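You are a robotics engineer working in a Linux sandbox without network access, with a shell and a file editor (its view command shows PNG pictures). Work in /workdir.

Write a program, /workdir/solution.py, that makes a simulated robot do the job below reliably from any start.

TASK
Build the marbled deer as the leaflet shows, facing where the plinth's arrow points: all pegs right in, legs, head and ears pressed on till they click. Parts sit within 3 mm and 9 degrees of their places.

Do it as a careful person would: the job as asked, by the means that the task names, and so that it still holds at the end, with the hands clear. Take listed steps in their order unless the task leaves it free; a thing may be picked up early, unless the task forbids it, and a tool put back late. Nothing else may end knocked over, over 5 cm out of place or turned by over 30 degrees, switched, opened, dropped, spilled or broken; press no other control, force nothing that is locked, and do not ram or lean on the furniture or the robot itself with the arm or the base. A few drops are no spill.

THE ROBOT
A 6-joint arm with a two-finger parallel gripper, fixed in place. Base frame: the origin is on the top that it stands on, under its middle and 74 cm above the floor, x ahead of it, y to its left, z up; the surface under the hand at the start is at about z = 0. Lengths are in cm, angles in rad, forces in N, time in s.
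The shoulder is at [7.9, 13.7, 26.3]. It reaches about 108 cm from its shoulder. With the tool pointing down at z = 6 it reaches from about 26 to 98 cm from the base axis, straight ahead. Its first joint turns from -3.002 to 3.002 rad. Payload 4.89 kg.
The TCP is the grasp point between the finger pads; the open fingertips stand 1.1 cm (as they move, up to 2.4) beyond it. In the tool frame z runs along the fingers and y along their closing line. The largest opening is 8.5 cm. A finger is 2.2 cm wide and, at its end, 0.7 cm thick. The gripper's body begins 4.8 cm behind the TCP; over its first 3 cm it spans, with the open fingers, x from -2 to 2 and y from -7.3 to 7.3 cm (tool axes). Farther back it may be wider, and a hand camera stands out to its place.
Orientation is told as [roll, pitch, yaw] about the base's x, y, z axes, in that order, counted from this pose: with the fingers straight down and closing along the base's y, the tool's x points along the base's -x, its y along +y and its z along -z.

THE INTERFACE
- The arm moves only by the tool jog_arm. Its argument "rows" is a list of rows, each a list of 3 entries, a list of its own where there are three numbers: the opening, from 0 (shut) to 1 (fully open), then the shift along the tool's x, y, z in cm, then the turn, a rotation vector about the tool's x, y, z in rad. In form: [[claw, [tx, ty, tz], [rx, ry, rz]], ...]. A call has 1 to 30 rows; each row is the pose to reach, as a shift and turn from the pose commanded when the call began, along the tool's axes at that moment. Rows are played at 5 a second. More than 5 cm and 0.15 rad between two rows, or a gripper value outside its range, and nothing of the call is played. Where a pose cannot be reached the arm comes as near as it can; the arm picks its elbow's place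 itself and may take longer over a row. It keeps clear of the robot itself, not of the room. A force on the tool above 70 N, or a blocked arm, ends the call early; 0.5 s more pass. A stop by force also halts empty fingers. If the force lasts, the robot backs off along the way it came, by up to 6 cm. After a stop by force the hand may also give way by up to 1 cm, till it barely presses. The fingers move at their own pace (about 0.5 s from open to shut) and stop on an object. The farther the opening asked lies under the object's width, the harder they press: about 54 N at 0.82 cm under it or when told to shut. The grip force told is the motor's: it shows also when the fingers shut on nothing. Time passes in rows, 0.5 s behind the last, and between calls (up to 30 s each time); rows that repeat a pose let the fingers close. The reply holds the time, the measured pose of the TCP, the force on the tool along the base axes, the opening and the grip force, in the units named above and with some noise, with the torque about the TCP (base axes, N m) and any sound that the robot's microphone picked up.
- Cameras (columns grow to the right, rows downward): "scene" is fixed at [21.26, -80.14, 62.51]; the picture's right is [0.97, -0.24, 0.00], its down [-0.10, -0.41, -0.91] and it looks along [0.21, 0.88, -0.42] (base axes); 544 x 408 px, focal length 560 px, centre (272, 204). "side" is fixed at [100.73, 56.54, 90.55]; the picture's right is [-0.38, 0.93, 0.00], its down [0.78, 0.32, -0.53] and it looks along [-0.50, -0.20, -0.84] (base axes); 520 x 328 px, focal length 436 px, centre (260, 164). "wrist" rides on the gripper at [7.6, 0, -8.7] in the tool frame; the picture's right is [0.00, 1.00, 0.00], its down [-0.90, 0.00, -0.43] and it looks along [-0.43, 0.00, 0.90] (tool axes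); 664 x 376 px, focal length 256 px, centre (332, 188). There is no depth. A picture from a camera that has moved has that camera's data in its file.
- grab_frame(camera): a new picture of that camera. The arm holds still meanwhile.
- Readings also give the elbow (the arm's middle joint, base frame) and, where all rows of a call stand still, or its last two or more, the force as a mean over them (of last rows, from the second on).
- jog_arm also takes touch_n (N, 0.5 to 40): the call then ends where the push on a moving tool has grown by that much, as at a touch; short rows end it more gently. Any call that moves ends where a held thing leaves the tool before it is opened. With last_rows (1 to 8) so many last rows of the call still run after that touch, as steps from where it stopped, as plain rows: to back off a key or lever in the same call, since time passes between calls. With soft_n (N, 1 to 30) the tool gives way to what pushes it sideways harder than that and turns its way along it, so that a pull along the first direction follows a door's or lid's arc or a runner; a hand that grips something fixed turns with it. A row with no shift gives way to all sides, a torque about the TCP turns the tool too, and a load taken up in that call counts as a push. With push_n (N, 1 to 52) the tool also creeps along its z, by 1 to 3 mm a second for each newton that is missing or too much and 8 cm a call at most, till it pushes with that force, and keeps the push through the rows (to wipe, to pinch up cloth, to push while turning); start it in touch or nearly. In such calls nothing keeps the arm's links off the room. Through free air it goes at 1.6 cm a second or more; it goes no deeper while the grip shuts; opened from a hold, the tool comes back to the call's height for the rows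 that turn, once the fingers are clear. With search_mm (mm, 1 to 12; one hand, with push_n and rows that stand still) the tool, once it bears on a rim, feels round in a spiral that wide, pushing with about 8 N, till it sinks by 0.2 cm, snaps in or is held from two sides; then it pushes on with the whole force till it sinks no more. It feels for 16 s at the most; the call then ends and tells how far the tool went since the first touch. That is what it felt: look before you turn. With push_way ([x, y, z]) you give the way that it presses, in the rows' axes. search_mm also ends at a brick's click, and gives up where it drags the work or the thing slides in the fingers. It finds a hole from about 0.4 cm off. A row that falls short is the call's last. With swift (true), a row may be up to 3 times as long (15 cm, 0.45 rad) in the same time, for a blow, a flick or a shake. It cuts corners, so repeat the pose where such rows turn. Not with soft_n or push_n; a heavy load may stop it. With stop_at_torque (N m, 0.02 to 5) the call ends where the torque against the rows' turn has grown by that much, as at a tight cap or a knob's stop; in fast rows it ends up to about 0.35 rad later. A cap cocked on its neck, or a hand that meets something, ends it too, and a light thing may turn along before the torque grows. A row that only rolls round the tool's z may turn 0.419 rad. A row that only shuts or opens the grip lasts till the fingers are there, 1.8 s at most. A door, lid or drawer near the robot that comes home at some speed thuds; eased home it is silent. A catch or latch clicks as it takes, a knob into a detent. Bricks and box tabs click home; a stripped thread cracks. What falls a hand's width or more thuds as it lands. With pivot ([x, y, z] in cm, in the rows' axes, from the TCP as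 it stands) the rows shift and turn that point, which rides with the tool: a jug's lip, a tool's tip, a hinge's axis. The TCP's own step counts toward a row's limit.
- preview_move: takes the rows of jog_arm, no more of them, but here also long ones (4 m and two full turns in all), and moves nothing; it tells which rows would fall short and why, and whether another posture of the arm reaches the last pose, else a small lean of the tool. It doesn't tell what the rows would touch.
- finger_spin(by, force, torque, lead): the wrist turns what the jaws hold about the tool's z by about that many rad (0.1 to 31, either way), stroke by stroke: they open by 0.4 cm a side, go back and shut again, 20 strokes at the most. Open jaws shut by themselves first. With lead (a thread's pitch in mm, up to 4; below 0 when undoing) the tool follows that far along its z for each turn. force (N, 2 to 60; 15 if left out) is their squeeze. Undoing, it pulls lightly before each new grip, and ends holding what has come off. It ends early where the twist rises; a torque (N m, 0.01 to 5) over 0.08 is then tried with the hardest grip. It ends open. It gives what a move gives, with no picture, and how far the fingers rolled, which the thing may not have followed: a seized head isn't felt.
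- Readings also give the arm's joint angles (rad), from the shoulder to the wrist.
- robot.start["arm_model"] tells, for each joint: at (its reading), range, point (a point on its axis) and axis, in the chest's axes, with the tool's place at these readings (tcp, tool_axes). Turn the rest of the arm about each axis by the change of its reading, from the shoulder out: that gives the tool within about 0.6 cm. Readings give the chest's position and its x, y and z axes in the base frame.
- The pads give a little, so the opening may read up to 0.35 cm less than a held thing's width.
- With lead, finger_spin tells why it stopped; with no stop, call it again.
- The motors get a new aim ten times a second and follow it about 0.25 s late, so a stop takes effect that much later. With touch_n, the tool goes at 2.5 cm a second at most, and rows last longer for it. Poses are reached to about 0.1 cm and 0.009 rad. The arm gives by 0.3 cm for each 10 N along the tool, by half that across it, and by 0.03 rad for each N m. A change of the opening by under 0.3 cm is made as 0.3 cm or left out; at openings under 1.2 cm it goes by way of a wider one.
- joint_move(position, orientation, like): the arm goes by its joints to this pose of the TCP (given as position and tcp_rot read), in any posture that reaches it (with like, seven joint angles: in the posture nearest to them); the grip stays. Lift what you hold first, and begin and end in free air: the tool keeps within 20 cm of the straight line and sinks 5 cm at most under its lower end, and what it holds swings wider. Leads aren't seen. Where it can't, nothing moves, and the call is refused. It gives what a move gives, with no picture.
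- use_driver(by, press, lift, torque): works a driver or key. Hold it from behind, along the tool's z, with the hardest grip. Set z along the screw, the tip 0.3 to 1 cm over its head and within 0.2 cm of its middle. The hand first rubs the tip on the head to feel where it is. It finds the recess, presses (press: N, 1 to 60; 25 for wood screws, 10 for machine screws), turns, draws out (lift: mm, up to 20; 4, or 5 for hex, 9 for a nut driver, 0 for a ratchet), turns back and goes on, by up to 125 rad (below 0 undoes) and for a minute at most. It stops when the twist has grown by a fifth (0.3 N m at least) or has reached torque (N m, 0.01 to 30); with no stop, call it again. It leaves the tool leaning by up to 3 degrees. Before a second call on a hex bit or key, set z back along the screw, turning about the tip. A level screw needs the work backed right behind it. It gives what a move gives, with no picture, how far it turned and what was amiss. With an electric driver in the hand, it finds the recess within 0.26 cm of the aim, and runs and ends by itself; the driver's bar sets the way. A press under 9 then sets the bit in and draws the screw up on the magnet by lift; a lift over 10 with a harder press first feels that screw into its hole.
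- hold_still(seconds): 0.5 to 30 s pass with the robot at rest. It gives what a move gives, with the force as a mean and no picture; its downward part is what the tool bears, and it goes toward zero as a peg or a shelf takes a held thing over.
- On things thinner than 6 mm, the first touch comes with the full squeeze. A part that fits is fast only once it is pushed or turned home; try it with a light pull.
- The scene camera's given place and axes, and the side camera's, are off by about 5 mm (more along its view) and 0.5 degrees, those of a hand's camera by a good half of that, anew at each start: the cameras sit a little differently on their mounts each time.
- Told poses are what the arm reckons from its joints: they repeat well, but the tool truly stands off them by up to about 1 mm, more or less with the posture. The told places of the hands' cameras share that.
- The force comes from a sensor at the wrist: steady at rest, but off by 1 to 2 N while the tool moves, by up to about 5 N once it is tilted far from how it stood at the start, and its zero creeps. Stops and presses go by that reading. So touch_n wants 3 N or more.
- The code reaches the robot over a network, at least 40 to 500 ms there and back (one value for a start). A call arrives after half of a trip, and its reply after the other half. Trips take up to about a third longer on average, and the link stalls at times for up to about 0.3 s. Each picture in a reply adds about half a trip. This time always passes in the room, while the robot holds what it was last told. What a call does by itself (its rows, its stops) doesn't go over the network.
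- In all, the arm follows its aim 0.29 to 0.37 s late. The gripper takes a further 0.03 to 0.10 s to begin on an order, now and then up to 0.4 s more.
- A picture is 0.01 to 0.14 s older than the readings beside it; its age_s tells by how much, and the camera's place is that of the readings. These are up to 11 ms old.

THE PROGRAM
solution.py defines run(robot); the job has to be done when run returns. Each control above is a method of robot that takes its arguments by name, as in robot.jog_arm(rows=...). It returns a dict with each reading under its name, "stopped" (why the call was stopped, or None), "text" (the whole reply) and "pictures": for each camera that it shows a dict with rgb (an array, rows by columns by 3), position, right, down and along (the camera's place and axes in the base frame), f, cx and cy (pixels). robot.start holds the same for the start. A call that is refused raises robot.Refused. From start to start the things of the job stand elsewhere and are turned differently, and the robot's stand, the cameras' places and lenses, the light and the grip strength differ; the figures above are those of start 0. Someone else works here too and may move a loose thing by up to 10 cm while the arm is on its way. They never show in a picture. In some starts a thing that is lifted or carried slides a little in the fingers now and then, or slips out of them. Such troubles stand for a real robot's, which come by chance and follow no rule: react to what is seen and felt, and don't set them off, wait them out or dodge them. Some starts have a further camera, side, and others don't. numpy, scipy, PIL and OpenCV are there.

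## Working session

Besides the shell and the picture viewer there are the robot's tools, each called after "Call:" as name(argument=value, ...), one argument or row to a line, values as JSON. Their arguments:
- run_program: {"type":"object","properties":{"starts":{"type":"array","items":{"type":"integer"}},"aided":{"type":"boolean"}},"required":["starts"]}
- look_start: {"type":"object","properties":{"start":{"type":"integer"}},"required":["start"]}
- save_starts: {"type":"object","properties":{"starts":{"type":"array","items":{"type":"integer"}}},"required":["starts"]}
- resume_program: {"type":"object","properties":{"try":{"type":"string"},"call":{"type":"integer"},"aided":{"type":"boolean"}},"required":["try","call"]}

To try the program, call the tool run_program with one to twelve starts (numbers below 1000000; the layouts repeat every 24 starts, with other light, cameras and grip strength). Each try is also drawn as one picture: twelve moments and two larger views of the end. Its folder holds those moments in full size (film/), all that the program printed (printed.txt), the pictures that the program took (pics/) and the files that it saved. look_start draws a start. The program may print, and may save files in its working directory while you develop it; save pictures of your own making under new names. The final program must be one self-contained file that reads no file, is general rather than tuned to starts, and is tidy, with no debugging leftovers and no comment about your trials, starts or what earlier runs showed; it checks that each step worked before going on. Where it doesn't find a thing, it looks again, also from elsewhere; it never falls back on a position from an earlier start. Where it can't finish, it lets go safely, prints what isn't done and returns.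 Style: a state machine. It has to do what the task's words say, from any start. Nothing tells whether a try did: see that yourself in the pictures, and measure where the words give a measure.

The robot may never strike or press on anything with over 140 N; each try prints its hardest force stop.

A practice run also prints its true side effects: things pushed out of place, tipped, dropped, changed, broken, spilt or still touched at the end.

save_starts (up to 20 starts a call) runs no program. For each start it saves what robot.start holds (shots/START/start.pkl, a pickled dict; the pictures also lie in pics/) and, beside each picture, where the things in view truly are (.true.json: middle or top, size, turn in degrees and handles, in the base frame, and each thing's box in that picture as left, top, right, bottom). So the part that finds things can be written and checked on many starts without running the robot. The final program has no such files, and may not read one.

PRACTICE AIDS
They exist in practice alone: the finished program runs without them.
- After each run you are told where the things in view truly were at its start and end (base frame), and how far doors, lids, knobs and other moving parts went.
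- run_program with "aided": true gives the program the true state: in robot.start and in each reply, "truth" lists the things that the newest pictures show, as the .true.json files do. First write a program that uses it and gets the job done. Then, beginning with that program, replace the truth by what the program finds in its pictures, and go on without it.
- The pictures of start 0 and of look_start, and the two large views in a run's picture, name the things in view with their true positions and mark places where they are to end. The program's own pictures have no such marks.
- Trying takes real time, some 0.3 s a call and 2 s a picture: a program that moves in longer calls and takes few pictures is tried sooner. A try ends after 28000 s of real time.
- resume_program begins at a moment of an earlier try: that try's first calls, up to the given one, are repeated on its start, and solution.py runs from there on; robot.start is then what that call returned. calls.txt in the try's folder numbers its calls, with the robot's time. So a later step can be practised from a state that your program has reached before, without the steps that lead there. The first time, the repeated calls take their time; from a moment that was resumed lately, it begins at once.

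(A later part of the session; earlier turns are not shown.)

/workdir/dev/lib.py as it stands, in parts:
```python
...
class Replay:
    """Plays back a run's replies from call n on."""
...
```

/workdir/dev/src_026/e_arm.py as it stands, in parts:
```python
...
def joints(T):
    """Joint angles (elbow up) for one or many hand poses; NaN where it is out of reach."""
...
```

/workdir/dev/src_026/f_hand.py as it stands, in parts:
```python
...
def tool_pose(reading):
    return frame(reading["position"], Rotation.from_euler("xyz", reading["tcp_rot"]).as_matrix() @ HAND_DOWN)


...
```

Call:
run_program(
  starts=[122,123,124,127,128,129,130,131,132,133],
)

```text
start 122: the program ran to its end; ended at 1786 s after 727 calls; force stops 0; side effects: none; picture: runs/026_start122/film.png
truly, at the start (base frame, cm): deer plinth middle [5.6, 55.0, 1.6], turned 90.0 degrees; deer body middle [27.0, 44.8, 4.6], turned -55.0 degrees; bell collar middle [0.6, 40.5, 0.6], turned -52.0 degrees; deer antler middle [0.4, 79.2, 4.3], turned 61.0 degrees; deer arm middle [1.2, 96.6, 2.7], turned -21.0 degrees; deer antler middle [2.6, 83.1, 4.3], turned -119.0 degrees; deer arm middle [21.6, 67.5, 2.7], turned 83.0 degrees; deer muzzle middle [17.5, 57.6, 1.3], turned 128.0 degrees; deer tail middle [-15.9, 80.5, 1.0], turned -42.0 degrees; deer leg middle [18.4, 50.3, 2.9], turned 90.0 degrees; deer leg middle [11.2, 39.3, 1.6], turned 125.0 degrees; deer head middle [5.3, 27.8, 3.4], turned -145.0 degrees; deer ear middle [3.8, 77.6, 0.9], turned -171.0 degrees; deer ear middle [3.0, 90.3, 0.6], turned -75.0 degrees
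truly, at the end (base frame, cm): deer plinth middle [5.6, 55.0, 1.6], turned 90.0 degrees; deer body middle [5.7, 55.0, 10.6], turned 90.0 degrees; bell collar middle [6.1, 55.0, 13.2], turned 90.0 degrees; deer antler middle [0.4, 79.1, 4.3], turned 61.0 degrees; deer arm middle [5.5, 50.6, 8.9], turned -91.0 degrees; deer antler middle [2.6, 83.1, 4.3], turned -119.0 degrees; deer arm middle [5.6, 59.5, 8.9], turned 89.0 degrees; deer muzzle middle [17.5, 57.6, 1.3], turned 128.0 degrees; deer tail middle [2.3, 55.0, 8.1], turned 90.0 degrees; deer leg middle [6.1, 57.1, 4.5], turned 90.0 degrees; deer leg middle [6.1, 52.9, 4.5], turned 90.0 degrees; deer head middle [5.6, 55.1, 16.9], turned 90.0 degrees; deer ear middle [3.9, 77.6, 0.9], turned -171.0 degrees; deer ear middle [5.6, 59.4, 21.1], turned 89.0 degrees; parts block middle [4.4, 79.5, 1.2], turned 61.0 degrees
right ear: the right ear can be neither grasped nor pushed as it lies
right ear: the right ear can be neither grasped nor pushed as it lies
right ear: the right ear can be neither grasped nor pushed as it lies
right ear: the right ear can be neither grasped nor pushed as it lies
right ear: the right ear can be neither grasped nor pushed as it lies
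right ear: the right ear can be neither grasped nor pushed as it lies
right ear: the right ear can be neither grasped nor pushed as it lies
Not done: right ear, left antler, right antler, muzzle

start 123: the program ran to its end; ended at 1824 s after 896 calls; force stops 0; side effects: none; picture: runs/026_start123/film.png
truly, at the start (base frame, cm): deer plinth middle [17.9, 54.7, 1.6], turned 73.0 degrees; deer body middle [20.0, 30.5, 4.6], turned -86.0 degrees; bell collar middle [7.6, 42.3, 0.6], turned 92.0 degrees; deer antler middle [9.0, 78.8, 4.3], turned 84.0 degrees; deer arm middle [5.0, 63.5, 2.7], turned -69.0 degrees; deer antler middle [9.5, 83.4, 4.3], turned -96.0 degrees; deer arm middle [26.6, 76.7, 2.7], turned -119.0 degrees; deer muzzle middle [-8.6, 79.4, 1.3], turned -81.0 degrees; deer tail middle [39.4, 61.9, 1.0], turned 59.0 degrees; deer leg middle [31.9, 53.8, 1.6], turned -127.0 degrees; deer leg middle [39.5, 44.1, 1.6], turned -25.0 degrees; deer head middle [7.3, 31.2, 3.4], turned 115.0 degrees; deer ear middle [5.8, 74.5, 0.5], turned -149.0 degrees; deer ear middle [-0.4, 88.0, 0.5], turned 132.0 degrees; leaflet middle [-14.0, 51.7, 13.3], turned 92.0 degrees
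truly, at the end (base frame, cm): deer plinth middle [8.5, 54.5, 1.6], turned 76.0 degrees; deer body middle [8.6, 54.5, 10.6], turned 76.0 degrees; bell collar middle [9.0, 54.4, 13.2], turned 76.0 degrees; deer antler middle [9.1, 56.5, 22.6], turned 76.0 degrees; deer arm middle [9.7, 58.9, 8.9], turned 76.0 degrees; deer antler middle [8.1, 52.6, 22.6], turned -104.0 degrees; deer arm middle [7.5, 50.2, 8.9], turned -101.0 degrees; deer muzzle middle [11.8, 53.8, 16.1], turned 76.0 degrees; deer tail middle [5.4, 55.4, 8.1], turned 75.0 degrees; deer leg middle [9.5, 56.4, 4.5], turned 75.0 degrees; deer leg middle [8.4, 52.4, 4.5], turned 76.0 degrees; deer head middle [8.5, 54.5, 16.9], turned 76.0 degrees; deer ear middle [7.5, 50.4, 21.1], turned 75.0 degrees; deer ear middle [9.6, 58.6, 21.1], turned 74.0 degrees; leaflet middle [-14.0, 51.7, 13.3], turned 92.0 degrees
survey: the plinth can't be made out
left arm: the arm is no longer where it was
The deer is built.

start 124: the program ran to its end; ended at 1780 s after 881 calls; force stops 0; side effects: none; picture: runs/026_start124/film.png
truly, at the start (base frame, cm): deer plinth middle [17.6, 55.7, 1.6], turned 114.0 degrees; deer body middle [21.0, 20.6, 4.6], turned -28.0 degrees; bell collar middle [33.9, 44.7, 0.6], turned 147.0 degrees; deer antler middle [13.2, 79.1, 4.3], turned 81.0 degrees; deer arm middle [-12.5, 89.8, 2.7], turned -1.0 degrees; deer antler middle [14.0, 83.6, 4.3], turned -99.0 degrees; deer arm middle [35.9, 62.4, 2.7], turned -39.0 degrees; deer muzzle middle [35.5, 55.7, 1.3], turned 94.0 degrees; deer tail middle [-3.3, 80.4, 1.0], turned -147.0 degrees; deer leg middle [12.9, 39.9, 1.6], turned 90.0 degrees; deer leg middle [20.7, 30.1, 1.6], turned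 -136.0 degrees; deer head middle [4.4, 40.8, 3.4], turned -94.0 degrees; deer ear middle [2.9, 59.5, 0.5], turned 3.0 degrees; deer ear middle [11.9, 90.3, 0.5], turned -42.0 degrees; leaflet middle [-12.6, 47.8, 13.3], turned 83.0 degrees; parts block middle [16.8, 80.9, 1.2], turned 81.0 degrees
truly, at the end (base frame, cm): deer plinth middle [17.6, 55.7, 1.6], turned 114.0 degrees; deer body middle [17.7, 55.8, 10.6], turned 114.0 degrees; bell collar middle [18.1, 55.9, 13.2], turned 114.0 degrees; deer antler middle [16.8, 57.5, 22.6], turned 113.0 degrees; deer arm middle [19.5, 51.7, 8.9], turned -66.0 degrees; deer antler middle [18.4, 53.8, 22.6], turned -67.0 degrees; deer arm middle [15.7, 59.8, 8.9], turned 114.0 degrees; deer muzzle middle [20.7, 57.1, 16.2], turned 114.0 degrees; deer tail middle [14.7, 54.4, 8.1], turned 114.0 degrees; deer leg middle [17.2, 57.8, 4.5], turned 113.0 degrees; deer leg middle [18.9, 54.0, 4.5], turned 113.0 degrees; deer head middle [17.6, 55.7, 16.9], turned 113.0 degrees; deer ear middle [19.3, 51.8, 21.1], turned 112.0 degrees; deer ear middle [15.9, 59.6, 21.2], turned 113.0 degrees; leaflet middle [-12.6, 47.8, 13.3], turned 83.0 degrees
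right leg: the part slipped out of the fingers
tail: the part slipped out of the fingers
tail: the tail is no longer where it was
The deer is built.

start 127: the program ran to its end; ended at 9 s after 9 calls; force stops 1, the hardest at 82 N; side effects: none; picture: runs/026_start127/film.png
truly, at the start (base frame, cm): deer plinth middle [14.2, 60.7, 1.6], turned 89.0 degrees; deer body middle [32.5, 41.4, 4.6], turned -3.0 degrees; bell collar middle [27.2, 52.4, 0.6], turned 166.0 degrees; deer antler middle [12.2, 81.3, 4.3], turned 91.0 degrees; deer arm middle [8.0, 45.2, 2.7], turned -162.0 degrees; deer antler middle [12.1, 85.8, 4.3], turned -89.0 degrees; deer arm middle [1.0, 72.0, 2.7], turned 93.0 degrees; deer muzzle middle [30.8, 62.5, 1.3], turned -43.0 degrees; deer tail middle [29.6, 80.1, 1.0], turned 27.0 degrees; deer leg middle [18.1, 47.9, 1.6], turned -111.0 degrees; deer leg middle [14.5, 35.8, 2.9], turned 79.0 degrees; deer head middle [4.0, 35.8, 3.4], turned -170.0 degrees; deer ear middle [2.2, 57.9, 0.5], turned -13.0 degrees; deer ear middle [4.3, 79.5, 0.5], turned 91.0 degrees; leaflet middle [-13.6, 65.8, 13.3], turned 90.0 degrees
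truly, at the end (base frame, cm): deer plinth middle [14.2, 60.7, 1.6], turned 89.0 degrees; deer body middle [32.5, 41.4, 4.6], turned -3.0 degrees; bell collar middle [27.2, 52.4, 0.6], turned 166.0 degrees; deer antler middle [12.2, 81.3, 4.3], turned 91.0 degrees; deer arm middle [8.0, 45.2, 2.7], turned -162.0 degrees; deer antler middle [12.1, 85.8, 4.3], turned -89.0 degrees; deer arm middle [1.0, 72.0, 2.7], turned 93.0 degrees; deer muzzle middle [30.8, 62.5, 1.3], turned -43.0 degrees; deer tail middle [29.6, 80.1, 1.0], turned 27.0 degrees; deer leg middle [18.1, 47.9, 1.6], turned -111.0 degrees; deer leg middle [14.5, 35.8, 2.9], turned 79.0 degrees; deer head middle [4.0, 35.8, 3.4], turned -170.0 degrees; deer ear middle [2.2, 57.9, 0.5], turned -13.0 degrees; deer ear middle [4.3, 79.5, 0.5], turned 91.0 degrees; leaflet middle [-13.8, 66.7, 13.3], turned 89.0 degrees
survey: a move was cut short: out of reach
survey: a move was cut short: out of reach
survey: a move was cut short: out of reach
survey: a move was cut short: out of reach
survey: a move was cut short: out of reach
survey: a move was cut short: out of reach
survey: a move was cut short: out of reach
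survey: a move was cut short: stopped in row 7: the force on the tool passed its limit at 82 N (the readings are from after the stop); the commanded pose is now the measured one
Not done: left leg, right leg, body, left arm, right arm, tail, collar, head, left ear, right ear, left antler, right antler, muzzle

start 128: the program ran to its end; ended at 1361 s after 673 calls; force stops 0; side effects: none; picture: runs/026_start128/film.png
truly, at the start (base frame, cm): deer plinth middle [49.9, 34.9, 1.6], turned 45.0 degrees; deer body middle [55.9, 22.6, 4.6], turned 79.0 degrees; bell collar middle [39.0, 26.8, 0.6], turned -91.0 degrees; deer antler middle [61.2, 54.2, 4.3], turned 51.0 degrees; deer arm middle [66.6, 33.7, 2.7], turned -25.0 degrees; deer antler middle [64.0, 57.8, 4.3], turned -129.0 degrees; deer arm middle [47.3, 47.0, 2.7], turned 44.0 degrees; deer muzzle middle [33.7, 39.1, 1.3], turned 167.0 degrees; deer tail middle [60.9, 30.0, 1.0], turned 167.0 degrees; deer leg middle [48.7, 17.3, 1.6], turned 141.0 degrees; deer leg middle [50.4, 5.8, 1.6], turned -130.0 degrees; deer head middle [30.2, 17.2, 3.4], turned 52.0 degrees; deer ear middle [49.7, 53.4, 0.5], turned -119.0 degrees; deer ear middle [52.2, 74.0, 0.5], turned -82.0 degrees; leaflet middle [26.5, 54.4, 13.3], turned 51.0 degrees; parts block middle [65.1, 54.0, 1.2], turned 51.0 degrees
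truly, at the end (base frame, cm): deer plinth middle [49.9, 34.9, 1.6], turned 45.0 degrees; deer body middle [50.0, 34.9, 10.6], turned 46.0 degrees; bell collar middle [50.3, 34.6, 13.2], turned 46.0 degrees; deer antler middle [51.3, 36.4, 22.6], turned 46.0 degrees; deer arm middle [46.8, 31.8, 8.9], turned -135.0 degrees; deer antler middle [48.6, 33.5, 22.6], turned -134.0 degrees; deer arm middle [53.2, 38.2, 8.9], turned 45.0 degrees; deer muzzle middle [52.3, 32.6, 16.1], turned 46.0 degrees; deer tail middle [47.6, 37.3, 8.1], turned 46.0 degrees; deer leg middle [51.8, 36.1, 4.5], turned 46.0 degrees; deer leg middle [48.8, 33.1, 4.5], turned 45.0 degrees; deer head middle [50.0, 35.0, 16.9], turned 46.0 degrees; deer ear middle [47.0, 31.9, 21.1], turned 45.0 degrees; deer ear middle [52.9, 38.0, 21.1], turned 44.0 degrees; leaflet middle [26.5, 54.4, 13.3], turned 51.0 degrees
The deer is built.

start 129: the program ran to its end; ended at 1244 s after 564 calls; force stops 0; side effects: none; picture: runs/026_start129/film.png
truly, at the start (base frame, cm): deer plinth middle [23.6, 50.3, 1.6], turned -61.0 degrees; deer body middle [16.5, 33.7, 4.6], turned 153.0 degrees; bell collar middle [32.0, 29.4, 0.6], turned 93.0 degrees; deer antler middle [12.9, 70.2, 4.3], turned 90.0 degrees; deer arm middle [7.3, 82.4, 2.7], turned -63.0 degrees; deer antler middle [12.9, 74.8, 4.3], turned -90.0 degrees; deer arm middle [19.7, 93.6, 2.7], turned -77.0 degrees; deer muzzle middle [27.3, 68.2, 1.3], turned -170.0 degrees; deer tail middle [34.4, 75.1, 1.0], turned 112.0 degrees; deer leg middle [26.9, 35.9, 2.9], turned 96.0 degrees; deer leg middle [39.7, 47.4, 1.6], turned -65.0 degrees; deer head middle [17.5, 19.9, 3.4], turned 60.0 degrees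; deer ear middle [9.7, 61.3, 0.7], turned -113.0 degrees; deer ear middle [10.2, 90.6, 0.5], turned -163.0 degrees
truly, at the end (base frame, cm): deer plinth middle [23.6, 50.3, 1.6], turned -61.0 degrees; deer body middle [23.5, 50.3, 10.6], turned -61.0 degrees; bell collar middle [23.1, 50.1, 13.2], turned -61.0 degrees; deer antler middle [12.9, 70.3, 4.3], turned 90.0 degrees; deer arm middle [25.8, 46.5, 8.9], turned -62.0 degrees; deer antler middle [12.9, 74.8, 4.3], turned -90.0 degrees; deer arm middle [21.4, 54.2, 8.9], turned 122.0 degrees; deer muzzle middle [27.3, 68.2, 1.3], turned -170.0 degrees; deer tail middle [26.4, 51.9, 8.1], turned -62.0 degrees; deer leg middle [24.1, 48.2, 4.5], turned -61.0 degrees; deer leg middle [22.1, 51.9, 4.5], turned -63.0 degrees; deer head middle [23.6, 50.4, 16.9], turned -61.0 degrees; deer ear middle [39.4, 62.0, 0.7], turned 10.0 degrees; deer ear middle [14.7, 58.3, 0.6], turned 154.0 degrees; parts block middle [16.2, 72.5, 1.2], turned 90.0 degrees; leaflet middle [-5.4, 53.6, 13.3], turned 90.0 degrees
right antler: the antler is no longer where it was
head: the part slipped out of the fingers
left ear: the part slipped out of the fingers
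left ear: a move was cut short: out of reach
left ear: a move was cut short: out of reach
left ear: a move was cut short: out of reach
left ear: a move was cut short: out of reach
left ear: a move was cut short: out of reach
left ear: a move was cut short: out of reach
left ear: a move was cut short: out of reach
Not done: left ear, right ear, left antler, right antler, muzzle

start 130: the program ran to its end; ended at 1308 s after 583 calls; force stops 0; side effects: none; picture: runs/026_start130/film.png
truly, at the start (base frame, cm): deer plinth middle [17.8, 56.1, 1.6], turned -169.0 degrees; deer body middle [12.9, 39.1, 4.6], turned 80.0 degrees; bell collar middle [18.8, 23.9, 0.6], turned -126.0 degrees; deer antler middle [10.6, 78.3, 4.3], turned 78.0 degrees; deer arm middle [38.8, 51.3, 2.7], turned 81.0 degrees; deer antler middle [11.5, 82.7, 4.3], turned -102.0 degrees; deer arm middle [37.1, 63.6, 2.7], turned 6.0 degrees; deer muzzle middle [30.0, 56.1, 1.3], turned -117.0 degrees; deer tail middle [34.6, 70.6, 1.0], turned -118.0 degrees; deer leg middle [23.4, 43.3, 1.6], turned 60.0 degrees; deer leg middle [28.4, 35.0, 2.9], turned 70.0 degrees; deer head middle [8.6, 26.8, 3.4], turned 121.0 degrees; deer ear middle [1.5, 80.1, 0.5], turned -16.0 degrees; deer ear middle [16.0, 89.4, 0.9], turned 135.0 degrees; parts block middle [14.2, 79.8, 1.2], turned 78.0 degrees; leaflet middle [-11.9, 53.7, 13.3], turned 87.0 degrees
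truly, at the end (base frame, cm): deer plinth middle [17.8, 56.1, 1.6], turned -169.0 degrees; deer body middle [17.8, 56.2, 10.6], turned -169.0 degrees; bell collar middle [17.7, 56.6, 13.2], turned -169.0 degrees; deer antler middle [10.6, 78.3, 4.3], turned 78.0 degrees; deer arm middle [22.2, 57.0, 8.9], turned 11.0 degrees; deer antler middle [11.5, 82.7, 4.3], turned -102.0 degrees; deer arm middle [13.4, 55.3, 8.9], turned -168.0 degrees; deer muzzle middle [30.0, 56.1, 1.3], turned -117.0 degrees; deer tail middle [18.4, 52.9, 8.1], turned -168.0 degrees; deer leg middle [15.6, 56.1, 4.5], turned -167.0 degrees; deer leg middle [19.8, 57.0, 4.5], turned -168.0 degrees; deer head middle [17.8, 56.1, 16.9], turned -169.0 degrees; deer ear middle [1.5, 80.1, 0.5], turned -16.0 degrees; deer ear middle [16.0, 89.4, 0.9], turned 135.0 degrees; parts block middle [14.2, 79.8, 1.2], turned 78.0 degrees
left ear: the left ear can be neither grasped nor pushed as it lies
left ear: the left ear can be neither grasped nor pushed as it lies
left ear: the left ear can be neither grasped nor pushed as it lies
left ear: the left ear can be neither grasped nor pushed as it lies
left ear: the left ear can be neither grasped nor pushed as it lies
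left ear: the left ear can be neither grasped nor pushed as it lies
left ear: the left ear can be neither grasped nor pushed as it lies
Not done: left ear, right ear, left antler, right antler, muzzle

start 131: the program ran to its end; ended at 1919 s after 826 calls; force stops 0; side effects: none; picture: runs/026_start131/film.png
truly, at the start (base frame, cm): deer plinth middle [48.9, 36.4, 1.6], turned 49.0 degrees; deer body middle [34.6, 43.6, 4.6], turned -126.0 degrees; bell collar middle [33.3, 1.7, 0.6], turned 139.0 degrees; deer antler middle [56.6, 56.6, 4.3], turned 47.0 degrees; deer arm middle [78.0, 46.5, 2.7], turned 88.0 degrees; deer antler middle [59.6, 59.9, 4.3], turned -133.0 degrees; deer arm middle [61.2, 79.3, 2.7], turned 45.0 degrees; deer muzzle middle [69.9, 33.4, 1.3], turned 11.0 degrees; deer tail middle [62.4, 39.3, 1.0], turned 46.0 degrees; deer leg middle [45.2, 18.7, 1.6], turned -88.0 degrees; deer leg middle [30.7, 25.6, 1.6], turned 33.0 degrees; deer head middle [15.8, 20.7, 3.4], turned 107.0 degrees; deer ear middle [43.9, 55.6, 0.5], turned -63.0 degrees; deer ear middle [54.9, 70.3, 0.5], turned -1.0 degrees; leaflet middle [24.5, 56.7, 13.3], turned 45.0 degrees
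truly, at the end (base frame, cm): deer plinth middle [48.9, 36.4, 1.6], turned 49.0 degrees; deer body middle [49.0, 36.4, 10.6], turned 49.0 degrees; bell collar middle [49.3, 36.1, 13.2], turned 50.0 degrees; deer antler middle [50.2, 38.0, 22.6], turned 50.0 degrees; deer arm middle [51.8, 39.9, 8.9], turned 50.0 degrees; deer antler middle [47.6, 35.0, 22.6], turned -130.0 degrees; deer arm middle [46.0, 33.1, 8.9], turned -132.0 degrees; deer muzzle middle [51.4, 34.3, 16.2], turned 49.0 degrees; deer tail middle [46.4, 38.5, 8.1], turned 50.0 degrees; deer leg middle [50.7, 37.7, 4.5], turned 49.0 degrees; deer leg middle [47.9, 34.5, 4.5], turned 49.0 degrees; deer head middle [48.9, 36.5, 16.9], turned 50.0 degrees; deer ear middle [46.1, 33.2, 21.2], turned 48.0 degrees; deer ear middle [51.7, 39.7, 21.1], turned 49.0 degrees; leaflet middle [24.5, 56.7, 13.3], turned 45.0 degrees
right arm: the arm can't be made out in the fingers
The deer is built.

start 132: the program ran to its end; ended at 2298 s after 1012 calls; force stops 0; side effects: none; picture: runs/026_start132/film.png
truly, at the start (base frame, cm): deer plinth middle [40.6, 38.9, 1.6], turned 54.0 degrees; deer body middle [31.0, 26.8, 4.6], turned -151.0 degrees; bell collar middle [32.2, 6.7, 0.6], turned 70.0 degrees; deer antler middle [51.8, 54.6, 4.3], turned 45.0 degrees; deer arm middle [71.3, 46.8, 2.7], turned 163.0 degrees; deer antler middle [55.0, 57.8, 4.3], turned -135.0 degrees; deer arm middle [54.6, 64.7, 2.7], turned 42.0 degrees; deer muzzle middle [52.3, 21.9, 1.3], turned -127.0 degrees; deer tail middle [58.5, 30.7, 1.0], turned 16.0 degrees; deer leg middle [47.3, 15.0, 1.6], turned -26.0 degrees; deer leg middle [37.3, 14.7, 1.6], turned 127.0 degrees; deer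 head middle [22.0, 17.7, 3.4], turned 83.0 degrees; deer ear middle [48.0, 56.2, 0.5], turned -33.0 degrees; deer ear middle [69.7, 69.1, 0.5], turned -166.0 degrees
truly, at the end (base frame, cm): deer plinth middle [40.6, 38.9, 1.6], turned 54.0 degrees; deer body middle [40.6, 38.8, 10.6], turned 54.0 degrees; bell collar middle [40.9, 38.6, 13.2], turned 54.0 degrees; deer antler middle [42.0, 40.3, 22.6], turned 53.0 degrees; deer arm middle [37.9, 35.1, 8.9], turned -126.0 degrees; deer antler middle [39.6, 37.1, 22.6], turned -126.0 degrees; deer arm middle [43.3, 42.5, 8.9], turned 52.0 degrees; deer muzzle middle [43.8, 36.3, 15.9], turned 47.0 degrees; deer tail middle [37.8, 40.8, 8.1], turned 56.0 degrees; deer leg middle [39.7, 36.9, 4.5], turned 54.0 degrees; deer leg middle [42.2, 40.3, 4.5], turned 55.0 degrees; deer head middle [40.6, 38.8, 16.9], turned 53.0 degrees; deer ear middle [38.2, 35.4, 21.2], turned 53.0 degrees; deer ear middle [43.3, 42.2, 21.2], turned 52.0 degrees; leaflet middle [32.1, 62.2, 13.3], turned 44.0 degrees
left leg: the part slipped out of the fingers
Not done: muzzle

start 133: the program ran to its end; ended at 183 s after 75 calls; force stops 0; side effects: none; picture: runs/026_start133/film.png
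truly, at the start (base frame, cm): deer plinth middle [45.6, 41.7, 1.6], turned -136.0 degrees; deer body middle [34.4, 29.6, 4.6], turned -136.0 degrees; bell collar middle [11.5, 28.7, 0.6], turned 141.0 degrees; deer antler middle [62.1, 52.9, 4.3], turned 34.0 degrees; deer arm middle [56.3, 29.5, 2.7], turned -28.0 degrees; deer antler middle [65.9, 55.4, 4.3], turned -146.0 degrees; deer arm middle [63.2, 77.0, 2.7], turned -59.0 degrees; deer muzzle middle [58.2, 22.6, 1.3], turned 57.0 degrees; deer tail middle [50.7, 54.1, 1.0], turned -18.0 degrees; deer leg middle [43.2, 27.0, 1.6], turned 42.0 degrees; deer leg middle [38.0, 16.4, 1.6], turned -4.0 degrees; deer head middle [22.9, 19.2, 3.4], turned 14.0 degrees; deer ear middle [41.4, 52.5, 0.5], turned 88.0 degrees; deer ear middle [53.5, 61.9, 0.5], turned -58.0 degrees
truly, at the end (base frame, cm): deer plinth middle [45.6, 41.7, 1.6], turned -136.0 degrees; deer body middle [34.4, 29.6, 4.6], turned -136.0 degrees; bell collar middle [11.5, 28.7, 0.6], turned 141.0 degrees; deer antler middle [62.1, 52.9, 4.3], turned 34.0 degrees; deer arm middle [56.3, 29.5, 2.7], turned -28.0 degrees; deer antler middle [65.9, 55.4, 4.3], turned -146.0 degrees; deer arm middle [63.2, 77.0, 2.7], turned -59.0 degrees; deer muzzle middle [58.2, 22.6, 1.3], turned 57.0 degrees; deer tail middle [50.7, 54.1, 1.0], turned -18.0 degrees; deer leg middle [43.2, 27.0, 1.6], turned 42.0 degrees; deer leg middle [38.0, 16.4, 1.6], turned -4.0 degrees; deer head middle [22.9, 19.2, 3.4], turned 14.0 degrees; deer ear middle [41.4, 52.5, 0.5], turned 88.0 degrees; deer ear middle [53.5, 61.9, 0.5], turned -58.0 degrees; leaflet middle [23.0, 55.2, 13.3], turned 49.0 degrees
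survey: there is no way to a place to look from
survey: a move was cut short: out of reach
survey: a move was cut short: out of reach
survey: a move was cut short: out of reach
survey: a move was cut short: out of reach
survey: a move was cut short: out of reach
survey: a move was cut short: out of reach
survey: a move was cut short: out of reach
Not done: left leg, right leg, body, left arm, right arm, tail, collar, head, left ear, right ear, left antler, right antler, muzzle
```

```bash
cd /workdir; cut -c1-330 runs/026_start127/calls.log | sed -n '1,2p;8,9p'; python3 - <<'E'
import sys; sys.argv=['']
exec(open('/workdir/dev/lib.py').read())
for run,ns in (('026_start127',(0,1)),):
    rp=Replay(run)
    for n in ns: r=rp.R[n][3]; print(n,r['position'],r['tcp_rot'],r['joint angles'],joints(tool_pose(r)))
E
echo; grep -v preview runs/026_start133/log.txt | cut -c1-200 | uniq -f1 | sed -n '3,16p'; grep preview runs/026_start133/log.txt | cut -c1-130 | head -3; echo; grep -A7 -m1 "left ear: \|TROUBLE.*out of reach" runs/026_start129/log.txt | cut -c1-200 | head -3;  grep -B6 -m1 "TROUBLE.*out of reach" runs/026_start129/log.txt | cut -c1-260
```

```text
[1] t=1.0 jog_arm 12  p=[-16.82, 34.91, 22.63] F=[0.0, 0.2, -0.1] M=[-0.02, 0.02, -0.02] w=8.53 g=0.0  ["out of reach, approached as far as the arm can: row 1 (row 1: the arm would meet the robot's body; short by 1.1 cm and 0.0 rad)"]
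[2] t=2.0 jog_arm 12  p=[-16.8, 34.91, 22.78] F=[0.2, 0.1, 0.0] M=[-0.01, 0.04, -0.02] w=8.53 g=0.0  ["out of reach, approached as far as the arm can: row 1 (row 1: the arm would meet the robot's body; short by 1.7 cm and 0.0 rad)"]
[9] t=9.3 jog_arm 11  p=[-20.49, 41.89, 28.06] F=[0.2, 0.0, 0.3] M=[-0.01, -0.01, -0.02] w=8.53 g=0.0 stopped in row 7: the force on the tool passed its limit at  ['stops so far: 1, the hardest at 82 N']
0 [-16.8, 34.93, 21.77] [0.0, -0.001, 0.0] [1.822, -0.058, 0.0, 2.246, 2.189, 1.573, 1.822] [ 1.823 -0.057  2.247  2.19   1.572  1.823]
1 [-16.82, 34.91, 22.63] [0.0, 0.0, 0.0] [1.822, -0.072, 0.0, 2.234, 2.162, 1.573, 1.824] [ 1.823 -0.072  2.234  2.162  1.571  1.823]

[28] plinth 0.575 [45.699 41.62   0.212] leaflet 0.761 2.21
[34] leaflet 0.682 3.751 wall 0.356 [16.318 -0.1  ]
[48] camera [ 0.201  0.332  0.32  -0.001  0.006  0.002] plinth 0.957 [45.563 41.668  0.013]
[48] spot wood [64. 50.  2.] [('block', 0.82, 1.0), ('block', 0.55, 1.0)]
[48] spot pink [35. 30.  4.] [('body', 0.87, 1.0), ('body', 0.87, 1.0)]
[54] spot pink [24. 19.  4.] [('head', 0.91, 1.0), ('head', 0.87, 1.0)]
[54] spot teal [12. 29.  1.] [('collar', 0.9, 1.0), ('collar', 0.91, -1.0)]
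[57] spot gold [66. 56.  4.] [('antler', 0.79, 1.0), ('antler', 0.78, 1.0)]
[60] spot gold [71. 66.  1.] [('antler', 0.08, -0.0), ('antler', 0.08, 0.4)]
[60] spot gold [73. 52.  3.] [('antler', 0.23, -0.1), ('antler', 0.22, -0.0)]
[60] no way False
[68] spot gold [-7. 29.  1.] [('antler', 0.09, -0.0), ('antler', 0.07, 0.1)]
[68] no way False
[68] spot blue [43. 26.  2.] [('leg', 0.89, -0.1), ('leg', 0.61, -0.1)]

[558] TROUBLE recover a move was cut short: out of reach
[558] no way False
[558] no way False
[547] touched down -0.098
[550] gripped -0.108
[552] in hand 0.973 0.962 -0.005 [ 0.    0.02  0.    0.    0.   -0.05] [-0.    0.02  0.01  0.   -0.   -0.05]
[555]    ! stopped in row 3: the held thing left the tool; the commanded pose is now the me ['heard: thud']
[555] TROUBLE aim the part slipped out of the fingers
[558]    !  ['out of reach, approached as far as the arm can: row 7 (row 7: joint 3 at its end (1 is at the shoulder); short by 0.6 cm and 0.0 rad)']
[558] TROUBLE recover a move was cut short: out of reach
```

```bash
cd /workdir; ls; ls dev dev/src; wc -l dev/src/*; ls runs | tail -20
```

```text
dev
mont.py
pics
runs
shots
solution.py
start0
tab.py
dev:
base.py
brief.py
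build.py
bundle.py
cases.py
collect.py
devkit.py
eargrips.py
ed.py
fitshape.py
inhand.py
lateral.py
lib.py
main_aided.py
main_collect.py
main_dev.py
main_survey.py
main_x.py
objs.pkl
old_builder.py
params.pkl
params1.pkl
pic.py
shapes0.py
shapes1.py
sheet.py
show.py
src
src_020
src_026
t.py
t2.py
t3.py
tri.py

dev/src:
a_geometry.py
b_parts.py
c_edges.py
d_fit.py
e_arm.py
f_hand.py
g_grasps.py
h_recognise.py
head.py
i_survey.py
j_table.py
k_scout.py
l_builder.py
   204 dev/src/a_geometry.py
   140 dev/src/b_parts.py
   190 dev/src/c_edges.py
    80 dev/src/d_fit.py
   240 dev/src/e_arm.py
   141 dev/src/f_hand.py
   234 dev/src/g_grasps.py
   232 dev/src/h_recognise.py
    12 dev/src/head.py
   112 dev/src/i_survey.py
   143 dev/src/j_table.py
   255 dev/src/k_scout.py
   513 dev/src/l_builder.py
  2496 total
023_start73
023_start77
024_start101
024_start102
024_start96
024_start97
025_start120
025_start121
025_start125
025_start126
026_start122
026_start123
026_start124
026_start127
026_start128
026_start129
026_start130
026_start131
026_start132
026_start133
```

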